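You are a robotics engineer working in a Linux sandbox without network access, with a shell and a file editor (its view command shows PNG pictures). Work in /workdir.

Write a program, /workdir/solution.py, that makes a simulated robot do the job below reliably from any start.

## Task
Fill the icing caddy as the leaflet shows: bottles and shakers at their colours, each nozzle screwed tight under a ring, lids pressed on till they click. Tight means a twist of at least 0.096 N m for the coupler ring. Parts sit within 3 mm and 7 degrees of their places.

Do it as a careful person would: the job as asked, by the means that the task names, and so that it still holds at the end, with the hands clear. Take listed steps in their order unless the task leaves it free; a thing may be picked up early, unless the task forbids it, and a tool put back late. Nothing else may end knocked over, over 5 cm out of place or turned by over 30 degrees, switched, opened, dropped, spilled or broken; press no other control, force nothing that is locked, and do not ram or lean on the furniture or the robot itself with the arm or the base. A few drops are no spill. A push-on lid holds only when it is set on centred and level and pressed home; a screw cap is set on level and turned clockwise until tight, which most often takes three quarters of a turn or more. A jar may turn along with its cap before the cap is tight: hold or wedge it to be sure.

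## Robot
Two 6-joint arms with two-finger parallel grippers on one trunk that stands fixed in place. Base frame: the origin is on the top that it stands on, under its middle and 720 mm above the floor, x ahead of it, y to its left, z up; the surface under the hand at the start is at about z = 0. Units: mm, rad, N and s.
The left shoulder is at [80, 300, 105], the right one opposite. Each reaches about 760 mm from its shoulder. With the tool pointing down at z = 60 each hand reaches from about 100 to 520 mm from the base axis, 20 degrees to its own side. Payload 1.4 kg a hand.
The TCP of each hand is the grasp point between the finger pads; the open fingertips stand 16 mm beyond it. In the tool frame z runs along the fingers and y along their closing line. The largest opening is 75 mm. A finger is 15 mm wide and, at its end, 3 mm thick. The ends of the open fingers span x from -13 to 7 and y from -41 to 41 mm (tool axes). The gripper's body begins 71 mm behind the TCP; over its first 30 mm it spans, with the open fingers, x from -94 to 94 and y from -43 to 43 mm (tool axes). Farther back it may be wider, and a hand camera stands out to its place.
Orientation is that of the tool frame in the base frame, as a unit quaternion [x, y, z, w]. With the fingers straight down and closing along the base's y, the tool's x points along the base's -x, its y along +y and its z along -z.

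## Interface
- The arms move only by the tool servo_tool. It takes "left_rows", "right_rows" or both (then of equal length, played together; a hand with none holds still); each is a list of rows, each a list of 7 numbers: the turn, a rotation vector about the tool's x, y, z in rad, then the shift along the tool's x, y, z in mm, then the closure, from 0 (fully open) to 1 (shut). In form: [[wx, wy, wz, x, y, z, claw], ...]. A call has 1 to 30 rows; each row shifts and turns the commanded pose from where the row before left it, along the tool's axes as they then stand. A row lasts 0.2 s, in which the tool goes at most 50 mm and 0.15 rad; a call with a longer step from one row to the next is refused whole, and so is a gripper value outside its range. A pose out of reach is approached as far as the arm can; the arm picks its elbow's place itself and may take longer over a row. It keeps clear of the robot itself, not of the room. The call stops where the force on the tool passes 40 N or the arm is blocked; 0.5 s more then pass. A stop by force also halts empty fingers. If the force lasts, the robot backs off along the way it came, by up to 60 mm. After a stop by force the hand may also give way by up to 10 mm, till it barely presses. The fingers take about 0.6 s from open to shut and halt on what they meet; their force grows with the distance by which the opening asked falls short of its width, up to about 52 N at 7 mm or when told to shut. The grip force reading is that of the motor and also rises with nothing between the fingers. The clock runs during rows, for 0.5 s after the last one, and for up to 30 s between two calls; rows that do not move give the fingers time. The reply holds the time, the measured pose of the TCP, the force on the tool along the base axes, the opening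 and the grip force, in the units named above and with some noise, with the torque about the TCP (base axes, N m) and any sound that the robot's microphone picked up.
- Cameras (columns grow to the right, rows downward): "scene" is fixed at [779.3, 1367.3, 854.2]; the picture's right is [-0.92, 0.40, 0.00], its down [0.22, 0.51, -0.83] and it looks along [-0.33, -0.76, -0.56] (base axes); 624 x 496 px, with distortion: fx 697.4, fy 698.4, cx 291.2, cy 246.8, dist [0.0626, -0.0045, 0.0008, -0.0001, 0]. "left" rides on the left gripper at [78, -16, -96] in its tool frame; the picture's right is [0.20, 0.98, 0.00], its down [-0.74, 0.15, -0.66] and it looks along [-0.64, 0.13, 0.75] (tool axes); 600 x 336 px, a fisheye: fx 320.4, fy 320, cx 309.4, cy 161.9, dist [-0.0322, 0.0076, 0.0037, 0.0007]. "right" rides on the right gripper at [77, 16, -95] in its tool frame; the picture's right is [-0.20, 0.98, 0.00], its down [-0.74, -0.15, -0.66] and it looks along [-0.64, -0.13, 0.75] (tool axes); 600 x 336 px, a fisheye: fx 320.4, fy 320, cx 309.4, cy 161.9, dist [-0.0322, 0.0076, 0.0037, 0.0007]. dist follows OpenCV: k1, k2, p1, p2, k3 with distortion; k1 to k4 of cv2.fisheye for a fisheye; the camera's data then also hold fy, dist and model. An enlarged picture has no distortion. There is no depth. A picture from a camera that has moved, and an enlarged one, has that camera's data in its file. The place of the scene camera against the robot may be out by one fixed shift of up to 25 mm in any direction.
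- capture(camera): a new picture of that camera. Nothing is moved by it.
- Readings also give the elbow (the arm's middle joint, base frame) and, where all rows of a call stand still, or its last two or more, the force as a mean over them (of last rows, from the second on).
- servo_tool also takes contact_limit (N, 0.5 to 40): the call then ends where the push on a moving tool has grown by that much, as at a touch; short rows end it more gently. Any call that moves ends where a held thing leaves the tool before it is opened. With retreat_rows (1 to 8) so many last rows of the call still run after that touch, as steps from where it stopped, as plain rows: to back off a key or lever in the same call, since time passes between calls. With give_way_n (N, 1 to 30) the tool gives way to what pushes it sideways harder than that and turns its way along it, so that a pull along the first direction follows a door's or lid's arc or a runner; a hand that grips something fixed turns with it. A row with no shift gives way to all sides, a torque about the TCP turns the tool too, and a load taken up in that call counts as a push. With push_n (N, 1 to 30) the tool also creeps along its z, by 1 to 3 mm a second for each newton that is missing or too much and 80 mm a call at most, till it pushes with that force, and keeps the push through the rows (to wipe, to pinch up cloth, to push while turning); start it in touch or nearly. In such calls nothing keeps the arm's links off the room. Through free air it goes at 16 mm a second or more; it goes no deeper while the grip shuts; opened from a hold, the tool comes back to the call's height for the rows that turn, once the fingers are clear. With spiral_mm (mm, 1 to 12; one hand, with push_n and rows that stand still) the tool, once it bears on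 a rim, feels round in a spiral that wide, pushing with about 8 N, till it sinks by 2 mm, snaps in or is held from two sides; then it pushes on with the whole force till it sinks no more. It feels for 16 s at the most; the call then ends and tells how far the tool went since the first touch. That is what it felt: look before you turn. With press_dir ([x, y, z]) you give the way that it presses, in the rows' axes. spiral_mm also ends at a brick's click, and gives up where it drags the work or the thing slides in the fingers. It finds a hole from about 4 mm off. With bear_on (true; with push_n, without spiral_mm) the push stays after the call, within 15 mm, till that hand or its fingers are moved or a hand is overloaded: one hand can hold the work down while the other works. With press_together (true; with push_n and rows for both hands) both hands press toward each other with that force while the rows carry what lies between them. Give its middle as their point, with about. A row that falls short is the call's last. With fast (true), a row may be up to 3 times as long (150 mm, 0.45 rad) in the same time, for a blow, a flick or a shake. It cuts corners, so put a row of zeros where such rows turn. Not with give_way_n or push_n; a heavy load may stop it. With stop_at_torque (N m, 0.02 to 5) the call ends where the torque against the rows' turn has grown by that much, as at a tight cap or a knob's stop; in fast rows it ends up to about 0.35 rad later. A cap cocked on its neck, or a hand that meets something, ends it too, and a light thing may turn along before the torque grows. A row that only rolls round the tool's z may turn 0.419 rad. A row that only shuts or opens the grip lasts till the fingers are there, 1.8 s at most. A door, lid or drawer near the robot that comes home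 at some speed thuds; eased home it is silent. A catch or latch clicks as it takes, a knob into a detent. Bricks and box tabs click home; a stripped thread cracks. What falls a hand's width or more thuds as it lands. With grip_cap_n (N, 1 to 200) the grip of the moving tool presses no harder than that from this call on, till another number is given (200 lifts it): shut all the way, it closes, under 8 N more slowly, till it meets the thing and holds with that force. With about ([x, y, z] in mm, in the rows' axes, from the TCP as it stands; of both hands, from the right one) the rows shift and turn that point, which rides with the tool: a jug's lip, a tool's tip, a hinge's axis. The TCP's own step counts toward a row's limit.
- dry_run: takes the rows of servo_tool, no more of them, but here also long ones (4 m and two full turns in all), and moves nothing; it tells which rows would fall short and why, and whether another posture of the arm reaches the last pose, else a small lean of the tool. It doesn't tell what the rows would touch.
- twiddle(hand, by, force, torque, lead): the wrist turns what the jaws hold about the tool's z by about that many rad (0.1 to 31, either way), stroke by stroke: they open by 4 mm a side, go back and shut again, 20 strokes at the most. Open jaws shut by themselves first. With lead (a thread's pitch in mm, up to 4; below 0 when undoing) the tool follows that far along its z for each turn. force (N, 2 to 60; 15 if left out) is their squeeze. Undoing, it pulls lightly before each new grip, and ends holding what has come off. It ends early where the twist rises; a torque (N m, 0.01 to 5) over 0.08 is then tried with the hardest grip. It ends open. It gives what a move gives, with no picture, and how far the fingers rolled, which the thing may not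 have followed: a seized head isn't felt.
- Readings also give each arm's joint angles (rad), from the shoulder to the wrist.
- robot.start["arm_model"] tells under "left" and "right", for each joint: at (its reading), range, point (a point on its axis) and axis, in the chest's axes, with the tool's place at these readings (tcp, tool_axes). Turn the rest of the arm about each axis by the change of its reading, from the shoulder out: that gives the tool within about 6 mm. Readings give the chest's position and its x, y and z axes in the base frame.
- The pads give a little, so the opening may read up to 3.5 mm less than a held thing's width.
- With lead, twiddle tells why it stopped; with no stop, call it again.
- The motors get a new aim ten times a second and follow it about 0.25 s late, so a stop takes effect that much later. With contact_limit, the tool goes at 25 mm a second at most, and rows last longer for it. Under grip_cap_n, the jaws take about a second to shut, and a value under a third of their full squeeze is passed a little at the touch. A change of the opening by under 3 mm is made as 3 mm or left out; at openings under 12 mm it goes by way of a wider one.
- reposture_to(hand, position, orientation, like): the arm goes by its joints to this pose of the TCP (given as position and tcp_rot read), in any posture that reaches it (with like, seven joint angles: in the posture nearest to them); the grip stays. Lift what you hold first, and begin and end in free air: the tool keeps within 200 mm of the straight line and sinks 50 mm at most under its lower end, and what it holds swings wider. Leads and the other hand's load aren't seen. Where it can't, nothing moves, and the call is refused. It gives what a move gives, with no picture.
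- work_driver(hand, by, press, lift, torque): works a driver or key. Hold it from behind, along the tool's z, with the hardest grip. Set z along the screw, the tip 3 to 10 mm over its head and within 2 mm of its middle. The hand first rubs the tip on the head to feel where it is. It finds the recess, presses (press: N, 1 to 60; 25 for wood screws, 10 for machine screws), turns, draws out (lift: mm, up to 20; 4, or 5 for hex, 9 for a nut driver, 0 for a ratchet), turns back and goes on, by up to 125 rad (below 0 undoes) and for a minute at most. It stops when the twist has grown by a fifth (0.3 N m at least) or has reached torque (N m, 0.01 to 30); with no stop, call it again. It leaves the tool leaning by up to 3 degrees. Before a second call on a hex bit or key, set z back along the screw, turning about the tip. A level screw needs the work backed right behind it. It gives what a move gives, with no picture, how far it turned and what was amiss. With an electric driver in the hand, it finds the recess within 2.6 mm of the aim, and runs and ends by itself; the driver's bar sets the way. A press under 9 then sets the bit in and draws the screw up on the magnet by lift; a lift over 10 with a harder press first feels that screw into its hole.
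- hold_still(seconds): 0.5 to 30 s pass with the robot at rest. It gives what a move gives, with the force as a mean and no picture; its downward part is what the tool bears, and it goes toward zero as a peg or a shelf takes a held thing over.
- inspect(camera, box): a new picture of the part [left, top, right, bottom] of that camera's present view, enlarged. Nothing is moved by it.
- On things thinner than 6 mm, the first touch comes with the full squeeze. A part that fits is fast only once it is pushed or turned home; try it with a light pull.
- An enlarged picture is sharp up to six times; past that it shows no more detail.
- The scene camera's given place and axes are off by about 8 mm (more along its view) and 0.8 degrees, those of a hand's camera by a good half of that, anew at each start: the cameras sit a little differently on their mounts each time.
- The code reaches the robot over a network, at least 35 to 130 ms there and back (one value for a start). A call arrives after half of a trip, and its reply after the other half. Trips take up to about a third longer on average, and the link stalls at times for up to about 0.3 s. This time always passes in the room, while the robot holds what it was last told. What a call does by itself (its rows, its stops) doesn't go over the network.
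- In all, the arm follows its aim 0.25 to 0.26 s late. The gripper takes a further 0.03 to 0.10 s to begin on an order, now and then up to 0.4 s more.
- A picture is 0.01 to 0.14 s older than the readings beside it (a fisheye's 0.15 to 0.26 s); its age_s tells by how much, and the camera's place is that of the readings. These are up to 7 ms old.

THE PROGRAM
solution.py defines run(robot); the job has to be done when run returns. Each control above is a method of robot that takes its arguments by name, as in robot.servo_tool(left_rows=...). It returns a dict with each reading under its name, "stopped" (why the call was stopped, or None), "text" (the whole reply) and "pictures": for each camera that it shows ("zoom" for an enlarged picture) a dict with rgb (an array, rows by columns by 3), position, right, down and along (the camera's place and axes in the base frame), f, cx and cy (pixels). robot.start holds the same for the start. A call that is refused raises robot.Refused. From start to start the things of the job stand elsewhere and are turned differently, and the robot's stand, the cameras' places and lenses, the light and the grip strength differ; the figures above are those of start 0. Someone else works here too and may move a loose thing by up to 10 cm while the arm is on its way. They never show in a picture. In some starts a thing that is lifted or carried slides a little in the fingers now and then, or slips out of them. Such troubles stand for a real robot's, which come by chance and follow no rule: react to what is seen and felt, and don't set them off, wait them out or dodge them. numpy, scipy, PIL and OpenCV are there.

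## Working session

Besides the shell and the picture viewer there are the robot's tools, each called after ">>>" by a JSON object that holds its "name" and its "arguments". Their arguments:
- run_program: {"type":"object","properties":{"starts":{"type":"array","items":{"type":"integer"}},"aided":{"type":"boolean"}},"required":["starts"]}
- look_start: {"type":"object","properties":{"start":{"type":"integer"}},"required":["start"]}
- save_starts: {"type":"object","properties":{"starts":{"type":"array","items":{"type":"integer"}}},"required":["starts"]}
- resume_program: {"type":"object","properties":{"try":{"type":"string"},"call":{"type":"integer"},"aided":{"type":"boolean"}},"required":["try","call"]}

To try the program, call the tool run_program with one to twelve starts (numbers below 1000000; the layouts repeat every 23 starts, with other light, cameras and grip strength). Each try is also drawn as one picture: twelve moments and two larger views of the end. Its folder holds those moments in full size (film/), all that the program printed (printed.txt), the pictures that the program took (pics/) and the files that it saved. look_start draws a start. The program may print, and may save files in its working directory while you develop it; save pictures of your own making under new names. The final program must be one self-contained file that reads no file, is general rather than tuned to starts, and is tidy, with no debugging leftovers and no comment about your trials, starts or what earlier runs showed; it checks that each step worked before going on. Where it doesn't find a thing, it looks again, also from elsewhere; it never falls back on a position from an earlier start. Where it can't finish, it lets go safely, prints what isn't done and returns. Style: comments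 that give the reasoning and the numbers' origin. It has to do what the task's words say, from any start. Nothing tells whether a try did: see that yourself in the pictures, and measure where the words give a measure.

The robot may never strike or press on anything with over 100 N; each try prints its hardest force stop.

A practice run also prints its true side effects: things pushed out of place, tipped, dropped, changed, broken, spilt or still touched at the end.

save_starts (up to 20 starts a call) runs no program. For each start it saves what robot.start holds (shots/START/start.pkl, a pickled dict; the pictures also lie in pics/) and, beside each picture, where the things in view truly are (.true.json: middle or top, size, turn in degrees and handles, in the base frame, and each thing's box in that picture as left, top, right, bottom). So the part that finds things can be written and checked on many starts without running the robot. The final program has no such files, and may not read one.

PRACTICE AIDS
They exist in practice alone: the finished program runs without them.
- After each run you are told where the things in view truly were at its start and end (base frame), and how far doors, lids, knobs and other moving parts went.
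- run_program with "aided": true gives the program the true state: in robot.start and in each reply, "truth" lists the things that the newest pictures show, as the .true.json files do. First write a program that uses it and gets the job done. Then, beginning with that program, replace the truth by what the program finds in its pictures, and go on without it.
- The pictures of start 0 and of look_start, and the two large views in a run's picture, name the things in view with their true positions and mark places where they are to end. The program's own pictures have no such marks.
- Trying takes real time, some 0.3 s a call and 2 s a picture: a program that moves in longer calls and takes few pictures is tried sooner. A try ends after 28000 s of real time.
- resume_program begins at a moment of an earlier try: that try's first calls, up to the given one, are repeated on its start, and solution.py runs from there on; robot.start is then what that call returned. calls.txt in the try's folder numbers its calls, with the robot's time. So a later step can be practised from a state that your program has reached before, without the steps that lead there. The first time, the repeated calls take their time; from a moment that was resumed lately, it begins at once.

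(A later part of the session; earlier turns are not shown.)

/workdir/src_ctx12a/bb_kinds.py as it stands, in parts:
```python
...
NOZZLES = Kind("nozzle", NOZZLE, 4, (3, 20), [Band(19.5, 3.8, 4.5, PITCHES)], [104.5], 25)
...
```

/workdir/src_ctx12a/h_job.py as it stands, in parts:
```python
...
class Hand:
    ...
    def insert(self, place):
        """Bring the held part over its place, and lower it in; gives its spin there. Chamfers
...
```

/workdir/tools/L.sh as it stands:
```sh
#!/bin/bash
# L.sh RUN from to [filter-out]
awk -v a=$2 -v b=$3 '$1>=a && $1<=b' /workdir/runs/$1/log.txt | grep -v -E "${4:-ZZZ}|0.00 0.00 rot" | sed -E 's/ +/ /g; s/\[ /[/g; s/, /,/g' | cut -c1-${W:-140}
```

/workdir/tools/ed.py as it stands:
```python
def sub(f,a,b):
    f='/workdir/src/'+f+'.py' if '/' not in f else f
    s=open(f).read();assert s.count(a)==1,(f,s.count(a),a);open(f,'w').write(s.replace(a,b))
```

```bash
cd /workdir && W=150 tools/L.sh 044_start1026 112 166 "route|errors|colours|move" | head -70; echo ======; W=150 tools/L.sh 044_start1018 836 840 "route|errors|colours" | head -20; ls runs/044_start1018/fits | grep -E "^83[6-9]"; echo =====; W=150 tools/L.sh 044_start1022 268 310 "route|errors|colours|move" | head -50
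```

```text
114 fit bottle 0.75 0.71 rot [0.2 0. 0.2] xyz [0.2 0.3 -0.6]
114 CHECKPOINT 114
114 PLAN green bottle 1.4 at [417. 352.9 6. ] lean 0 w 40 q [0.18,0.43,1.57,1.05,-0.07,-0.49] tilt 7 halt None
117 fit bottle 0.72 1.00 rot [-0.3 0.1 -0.5] xyz [0.1 0.4 2. ]
120 fit bottle 0.70 1.00 rot [0.1 -0.2 0. ] xyz [-0.1 -0.9 -0.7]
120 pickmiss rot [0.1 0.2 0.1] xyz [-1.1 0.7 -2.4]
122 fit bottle 0.71 1.00 rot [-0. -0. -0.1] xyz [-0.6 -0.3 0.2]
122 pickmiss rot [0.2 -0. -0.2] xyz [-0.7 1.1 1.4]
123 grip t 186.1 F [1.0,-1.2,3.0] M [0.07,0.02,-0.01] open 39.8 gf 21.8 
125 fit bottle 0.69 0.90 rot [0.1 0.6 -0.5] xyz [0.1 0.7 0.4]
128 fit bottle 0.73 0.90 rot [-0. 0.2 -0.2] xyz [0. -0. -0.3]
128 fit Caddy 0.72 0.26 rot [0. 0. -0.1] xyz [-0.4 0.2 -0.4]
130 fit bottle 0.72 0.90 rot [0.1 -0.2 0.1] xyz [-0.1 -0.1 -0.2]
130 fit Caddy 0.70 0.23 rot [0.1 -0. 0. ] xyz [0. -0.2 -0.5]
130 hover rot [-0.1 -0.2 0.1] xyz [1.1 -0.2 28.4]
132 fit bottle 0.73 0.90 rot [0.1 -0.1 0.1] xyz [-0.1 -0.1 -0.1]
132 fit Caddy 0.69 0.24 rot [0. 0. -0.] xyz [0.1 0. -0. ]
132 hover rot [0.2 0.3 0.1] xyz [-0.9 1.1 27.1]
134 fit bottle 0.73 0.90 rot [0. -0.1 -0. ] xyz [-0.1 -0. -0.1]
134 fit Caddy 0.70 0.24 rot [0. 0. -0.] xyz [-0.1 -0. -0. ]
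134 hover rot [0.1 0.2 -0. ] xyz [-0.5 0.9 26.8]
136 fit bottle 0.73 0.90 rot [-0.4 -0.2 0.1] xyz [-0.1 0.3 0.2]
136 pushed rot [-0.8 -1.1 -0.1] xyz [-1.8 1.4 19.3]
138 fit bottle 0.73 0.90 rot [0.1 0.5 -0.3] xyz [0.1 -0.1 -0.1]
140 fit bottle 0.69 0.93 rot [-0. -0. 0.1] xyz [0. -0. -0.]
140 fit Caddy 0.73 0.22 rot [0. 0.1 -0.1] xyz [0.4 0.2 -0.6]
142 fit bottle 0.73 0.93 rot [0.2 -0.1 0.1] xyz [-0. -0.2 -0.1]
142 fit Caddy 0.69 0.24 rot [0.1 -0. 0. ] xyz [-0.4 -0.2 -0. ]
142 hover rot [0.3 0.3 0.1] xyz [-1.7 2.3 27.1]
144 fit bottle 0.75 0.95 rot [0.1 -0.1 0.1] xyz [-0. -0.1 -0. ]
144 fit Caddy 0.72 0.24 rot [0.1 0. 0. ] xyz [0.1 -0.3 -0.2]
144 hover rot [0.1 0.2 -0.1] xyz [-1.7 1.8 26.7]
146 fit bottle 0.74 0.90 rot [0. -0. -0.] xyz [-0.1 -0. -0. ]
146 fit Caddy 0.72 0.24 rot [0. -0. -0.] xyz [-0.1 -0. -0.2]
146 hover rot [-0.1 0. -0.2] xyz [-0.6 1.2 26.8]
148 fit bottle 0.73 0.90 rot [-0.4 -0.2 0.1] xyz [-0.1 0.4 0.2]
148 pushed rot [-1. -1.2 -0.2] xyz [-1.9 1.2 19.6]
150 fit bottle 0.73 0.90 rot [0.1 0.3 -0.2] xyz [0.1 -0.1 -0.1]
152 fit bottle 0.66 0.90 rot [0.2 0. 0.1] xyz [0.1 -0.2 -0.3]
152 fit Caddy 0.60 0.22 rot [-0.3 0. -0.1] xyz [-0.6 1.5 -0.4]
154 fit bottle 0.71 0.90 rot [0. -0.2 0.3] xyz [0. -0. -0.1]
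154 fit Caddy 0.57 0.22 rot [0.1 0. 0.1] xyz [-0. -0.9 -0.4]
154 hover rot [0.2 0.4 -0.5] xyz [-3. 1.8 25.2]
156 fit bottle 0.67 0.91 rot [-0. 0.1 -0. ] xyz [0. 0. -0.1]
156 fit Caddy 0.55 0.21 rot [-0. -0. 0.1] xyz [-0.1 -0.6 -0.2]
156 hover rot [0.1 -0.2 0.3] xyz [-0.9 1. 28.4]
158 fit bottle 0.68 0.73 rot [0.3 0.1 0. ] xyz [0.1 -0.3 -0.3]
158 pushed rot [-0.5 0.1 -0.1] xyz [-1. -1.2 -0.5]
162 fit Caddy 0.53 0.26 rot [0.2 0. -0. ] xyz [0.2 -0.5 -1.5]
162 fit bottle 0.74 0.82 rot [0.5 -0.3 0.1] xyz [0.3 -1.1 1.4]
162 placed [True,True] rot [-0.6 -0.4 179.7] xyz [-0. -0.2 -1.4]
162 CHECKPOINT 162
162 PLAN orange bottle 10.4 at [683.5 409.5 6. ] lean 0 w 24.6 q [0.19,0.9,0.92,0.5,0.09,0.09] tilt 49 halt (array([415.6,352.1,6. ]),0)
165 fit bottle 0.63 0.66 rot [0.5 -0.9 -0.1] xyz [-0.1 -0.9 -2.1]
======
836 fit Caddy 0.54 0.23 rot [0. -0.1 0. ] xyz [-0. -0.1 -0.2]
836 fit shaker 0.65 0.78 rot [0.6 -0.2 -0.2] xyz [0.4 -0.5 0. ]
836 placed [True,True] rot [-0.6 -0.7 165. ] xyz [0.4 -0.3 -0.4]
836 CHECKPOINT 836
836 PLAN purple shaker 12.6 at [499. 523.7 16. ] lean 89 w 32 q [0.82,0.79,1.36,0.94,0.57,-1.68] tilt 34 halt (array([434.1,372.4,8.1]),7)
837 move [-1. -7. 9. -5. -7. -1.] t 1545.2 F [0.3,-0.4,0.8] M [0.02,0.06,-0.05] open 44.3 gf 0.0 
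838 fit shaker 0.40 1.00 rot [0.1 -0.1 0.1] xyz [-1.2 -0.1 -0.9]
838 fit shaker 0.39 1.00 rot [0.2 -0.1 0.2] xyz [-1.2 -0.1 -0.9]
839 fit shaker 0.35 1.00 rot [0.1 -0.1 0.1] xyz [-1.2 -0.1 -0.9]
839 fit shaker 0.37 1.00 rot [-0.3 0.1 0. ] xyz [-1.5 -1.1 2.1]
839 TROUBLE a shaker is no longer where it was
840 move [-5. 3. -5. 3. -1. -7.] t 1548.2 F [-0.4,0.3,-1.2] M [0.01,-0.04,0.0] open 44.3 gf 0.1 
838_shaker_163.jpg
838_shaker_164.jpg
839_shaker_165.jpg
839_shaker_166.jpg
=====
269 fit nozzle 0.68 1.00 rot [0.3 -0.7 0.5] xyz [0.6 0.6 0.4]
272 fit nozzle 0.57 1.00 rot [0.5 2.6 -1.9] xyz [0.3 0.2 -0.2]
272 pickmiss rot [0.1 -0.2 0.1] xyz [0.9 0.3 1.3]
273 grip t 430.5 F [-0.1,-0.3,2.8] M [0.02,0.02,0.0] open 18.0 gf 21.2 
275 fit nozzle 0.68 0.84 rot [0.3 -0.2 -0.3] xyz [-0.1 0. -0.2]
277 fit nozzle 0.72 0.84 rot [0.1 -0.1 -0.2] xyz [-0. -0. -0.]
277 fit bottle 0.80 0.77 rot [0.1 -0.4 -0.4] xyz [-1. 0.1 -0.5]
279 fit nozzle 0.65 0.83 rot [0. -0.1 -0.1] xyz [-0. -0. 0.1]
279 fit bottle 0.82 0.54 rot [-0.1 -0.2 -0.2] xyz [-0.2 0.1 0.2]
279 hover rot [-0.1 -0.2 0.4] xyz [0.9 -0.2 13.7]
281 fit nozzle 0.71 0.83 rot [-0. -0. -0.1] xyz [-0. 0. 0.1]
281 pushed rot [-0.7 -0.6 -0. ] xyz [0. -0.9 3.5]
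283 fit nozzle 0.69 0.83 rot [-0. -0. -0.] xyz [-0. 0. 0.]
285 fit nozzle 0.70 0.83 rot [0.1 -0. -0. ] xyz [-0. -0. -0.]
285 fit bottle 0.81 0.77 rot [0.2 0. -0. ] xyz [0. -0.2 -0.4]
287 fit nozzle 0.67 0.83 rot [0. -0. -0.] xyz [-0. -0. 0.1]
287 fit bottle 0.82 0.52 rot [-0.4 -0.1 -0.1] xyz [0.4 1. 0.8]
287 hover rot [0.5 0.2 0.3] xyz [-1. 0.6 13.9]
289 fit nozzle 0.68 0.83 rot [0. -0. -0.] xyz [-0. -0. 0.]
289 fit bottle 0.82 0.54 rot [-0.1 -0. -0.1] xyz [0.8 -0.1 -0.5]
289 hover rot [-0.1 0.1 -0. ] xyz [-0.1 -1.9 13.7]
291 fit nozzle 0.65 0.83 rot [-0. -0. -0.] xyz [-0. 0. 0.]
291 fit bottle 0.82 0.54 rot [-0. -0.1 -0. ] xyz [-0.7 -0.2 0.4]
291 hover rot [-0.2 -0.3 0.1] xyz [1.1 -0.8 13.7]
293 fit nozzle 0.71 0.83 rot [-0. 0. -0.] xyz [0. 0. 0.1]
293 pushed rot [-0.8 -0.7 -0.4] xyz [-0.7 -0.6 3.5]
295 fit nozzle 0.68 0.83 rot [-0.1 0. 0. ] xyz [0. 0. 0.]
297 fit nozzle 0.70 0.83 rot [0. 0. 0.] xyz [0. -0. -0.]
297 fit bottle 0.80 0.75 rot [0.2 -0.4 0.2] xyz [0.1 -0.1 -0.7]
299 fit nozzle 0.72 0.82 rot [0.1 0. 0. ] xyz [0. -0. -0.]
299 fit bottle 0.82 0.52 rot [-0.1 -0.1 0.1] xyz [0.3 0.9 -0.1]
299 hover rot [0.1 0.4 0.1] xyz [0.3 -0.5 12.1]
301 fit nozzle 0.72 0.84 rot [-0.1 -0.1 0.1] xyz [0. 0. -0.]
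301 pushed rot [-0.2 -0.2 -0.1] xyz [0.1 0.2 -0.1]
305 fit bottle 0.82 0.47 rot [-0.1 -0.1 0.3] xyz [0.1 0.1 1. ]
305 fit nozzle 0.74 1.00 rot [0. -0.1 -0.2] xyz [-0.2 0.4 -0.2]
305 placed [True,True] rot [0.2 -0.1 -135. ] xyz [0.2 0. 0.3]
305 CHECKPOINT 305
305 PLAN ring of the pink bottle 2.1 at [259.4 -666.7 5.9] lean 0 w 34.1 q [-1.08,0.67,1.33,1.03,0.04,0.22] tilt 8 halt None
308 fit ring 0.67 1.00 rot [0.2 0. -0. ] xyz [-0.2 -1. 0.6]
```

```bash
cd /workdir && python3 - <<'EOF'
import sys;sys.path.insert(0,'/workdir/tools')
from ed import sub
sub('f_eyes','''A faint fit is enough for a part that
        sits on another, as it has little room, and for a nozzle, which mirrors what is round it."""''','''For a part that is expected there, and
        has the right colour, a faint fit is enough."""''')
sub('f_eyes','''(self.FAINT if thing.parent or thing.kind is NOZZLES else self.SEEN)''','''(self.FAINT if thing.kind else self.SEEN)''')
EOF
ls runs/041_start1009/film | head -20; cat shots/20/pics/*scene*.true.json | head -c 2500
```

```text
00_0s.png
01_0s.png
02_7s.png
03_7s.png
04_15s.png
05_15s.png
06_24s.png
07_24s.png
08_31s.png
09_31s.png
10_31s.png
11_31s.png
{"time_s": 0.0, "things": [{"name": "sprinkle shaker", "centre": [776.0, 185.0, 26.0], "size": [32.0, 32.0, 52.0], "yaw": -135.0, "tilt": 0, "foot_top_z": [0.0, 52.0], "box": [207, 303, 223, 319]}, {"name": "icing bottle", "centre": [689.0, -18.0, 49.0], "size": [40.0, 40.0, 86.0], "yaw": 102.0, "tilt": 0, "foot_top_z": [6.0, 92.0], "box": [185, 208, 211, 236]}, {"name": "icing nozzle", "centre": [487.0, 189.0, 16.0], "size": [24.0, 22.0, 32.0], "yaw": 23.0, "tilt": 0, "foot_top_z": [0.0, 32.0], "box": [308, 241, 318, 250]}, {"name": "icing bottle", "centre": [705.0, -125.0, 49.0], "size": [40.0, 40.0, 86.0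], "yaw": 180.0, "tilt": 0, "foot_top_z": [6.0, 92.0], "box": [155, 178, 182, 206]}, {"name": "icing bottle", "centre": [788.0, -28.0, 49.0], "size": [40.0, 40.0, 86.0], "yaw": -114.0, "tilt": 0, "foot_top_z": [6.0, 92.0], "box": [148, 230, 173, 254]}, {"name": "icing nozzle", "centre": [336.0, 165.0, 16.0], "size": [24.0, 22.0, 32.0], "yaw": 128.0, "tilt": 0, "foot_top_z": [0.0, 32.0], "box": [349, 200, 359, 210]}, {"name": "icing bottle", "centre": [780.0, -109.0, 49.0], "size": [40.0, 40.0, 86.0], "yaw": -105.0, "tilt": 0, "foot_top_z": [6.0, 92.0], "box": [132, 201, 159, 227]}, {"name": "icing nozzle", "centre": [214.0, 188.0, 16.0], "size": [24.0, 22.0, 32.0], "yaw": 31.0, "tilt": 0, "foot_top_z": [0.0, 32.0], "box": [391, 180, 401, 191]}, {"name": "sprinkle shaker", "centre": [774.0, 82.0, 32.0], "size": [32.0, 32.0, 52.0], "yaw": -87.0, "tilt": 0, "foot_top_z": [6.0, 58.0], "box": [183, 268, 200, 284]}, {"name": "sprinkle shaker", "centre": [618.0, 268.0, 26.0], "size": [32.0, 32.0, 52.0], "yaw": 38.0, "tilt": 0, "foot_top_z": [0.0, 52.0], "box": [282, 293, 296, 308]}, {"name": "coupler ring", "centre": [185.0, -10.0, 14.0], "size": [34.0, 34.0, 15.0], "yaw": -180.0, "tilt": 0, "foot_top_z": [6.0, 21.0], "box": [353, 115, 366, 128]}, {"name": "coupler ring", "centre": [115.0, -10.0, 14.0], "size": [34.0, 34.0, 15.0], "yaw": -180.0, "tilt": 0, "foot_top_z": [6.0, 21.0], "box": [373, 101, 387, 116]}, {"name": "coupler ring", "centre": [135.0, 110.0, 11.0], "size": [34.0, 34.0, 15.0], "yaw": -4.0, "tilt": 14, "foot_top_z": [0.0, 23.0], "box": [395, 139, 409, 152]}, {"name": "coupler ring", "centre": [115.0, 60.0, 14.0], "size": [34.0, 34.0, 15.0], "yaw": -180.0, "tilt": 0, "foot_top_z": [6.0, 21.0], "box": [390, 120, 403, 135]}, {"name": "shaker lid", "centre": [185.0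, -80.0, 13.0], "size": [34.0, 34.0, 13.0], "yaw": -180.0, "tilt": 0, "foot_top_z": 
```

View /workdir/runs/041_start1009/film.png

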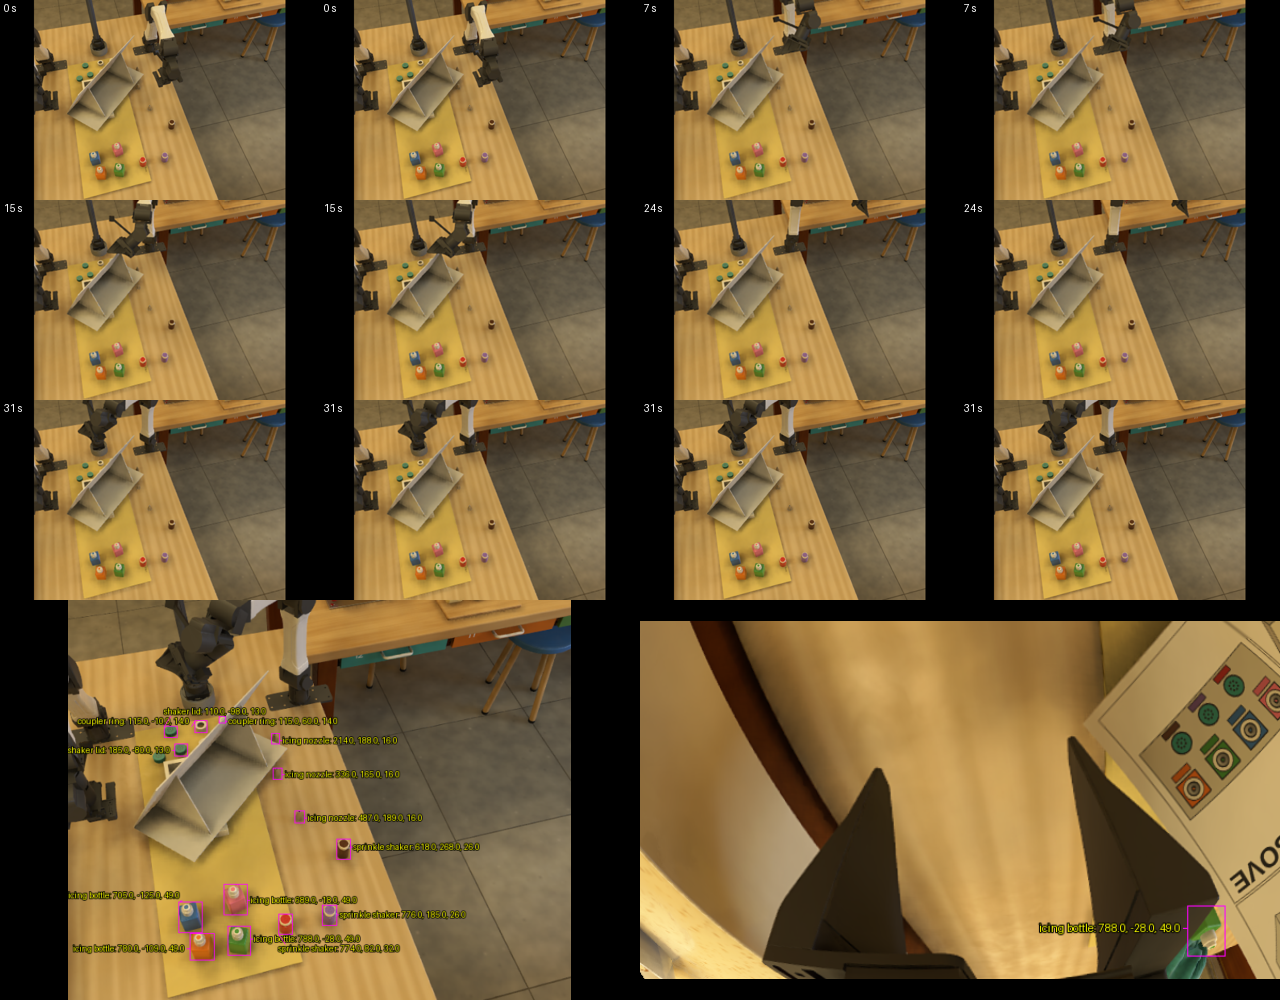

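```bash
cd /workdir && ls && cat tools/final.py && python3 tools/final.py && python3 tools/lint.py; wc solution.py; awk '{ if (length($0) > m) m = length($0) } END { print m }' solution.py; grep -n "log(" solution.py | head
```

```text
exp
final_a.py
pics
runs
shots
solution.py
src
src_ctx10a
src_ctx11a
src_ctx11b
src_ctx12a
src_ctx5
src_ctx6
src_ctx8a
src_ctx9
start0
tools
v
import glob,re,ast
text='\n\n'.join(open(p).read().rstrip('\n')+'\n' for p in sorted(glob.glob('/workdir/src/*.py')))
text=re.sub(r'(?m)^ *log\(.*\)\n','',text)
ast.parse(text);assert not re.search(r'(?<![.\w])log\(',text)
open('/workdir/solution.py','w').write(text);print(text.count('\n'),'lines, longest',max(map(len,text.split('\n'))))
2395 lines, longest 105
unused []
  2395  15651 125009 solution.py
105
449:    return np.exp(np.log(means + 0.05) @ np.sqrt(counts) / np.sqrt(counts).sum()) - 0.05
468:        self.image = cv2.GaussianBlur(100 * np.log(self.rgb + 40), (0, 0), 0.8)
1348:        cost = ((zenith / 0.5) ** 2 + 3 * np.abs(np.log(far / distance)) + 0.3 * norm(q - self.here())
```

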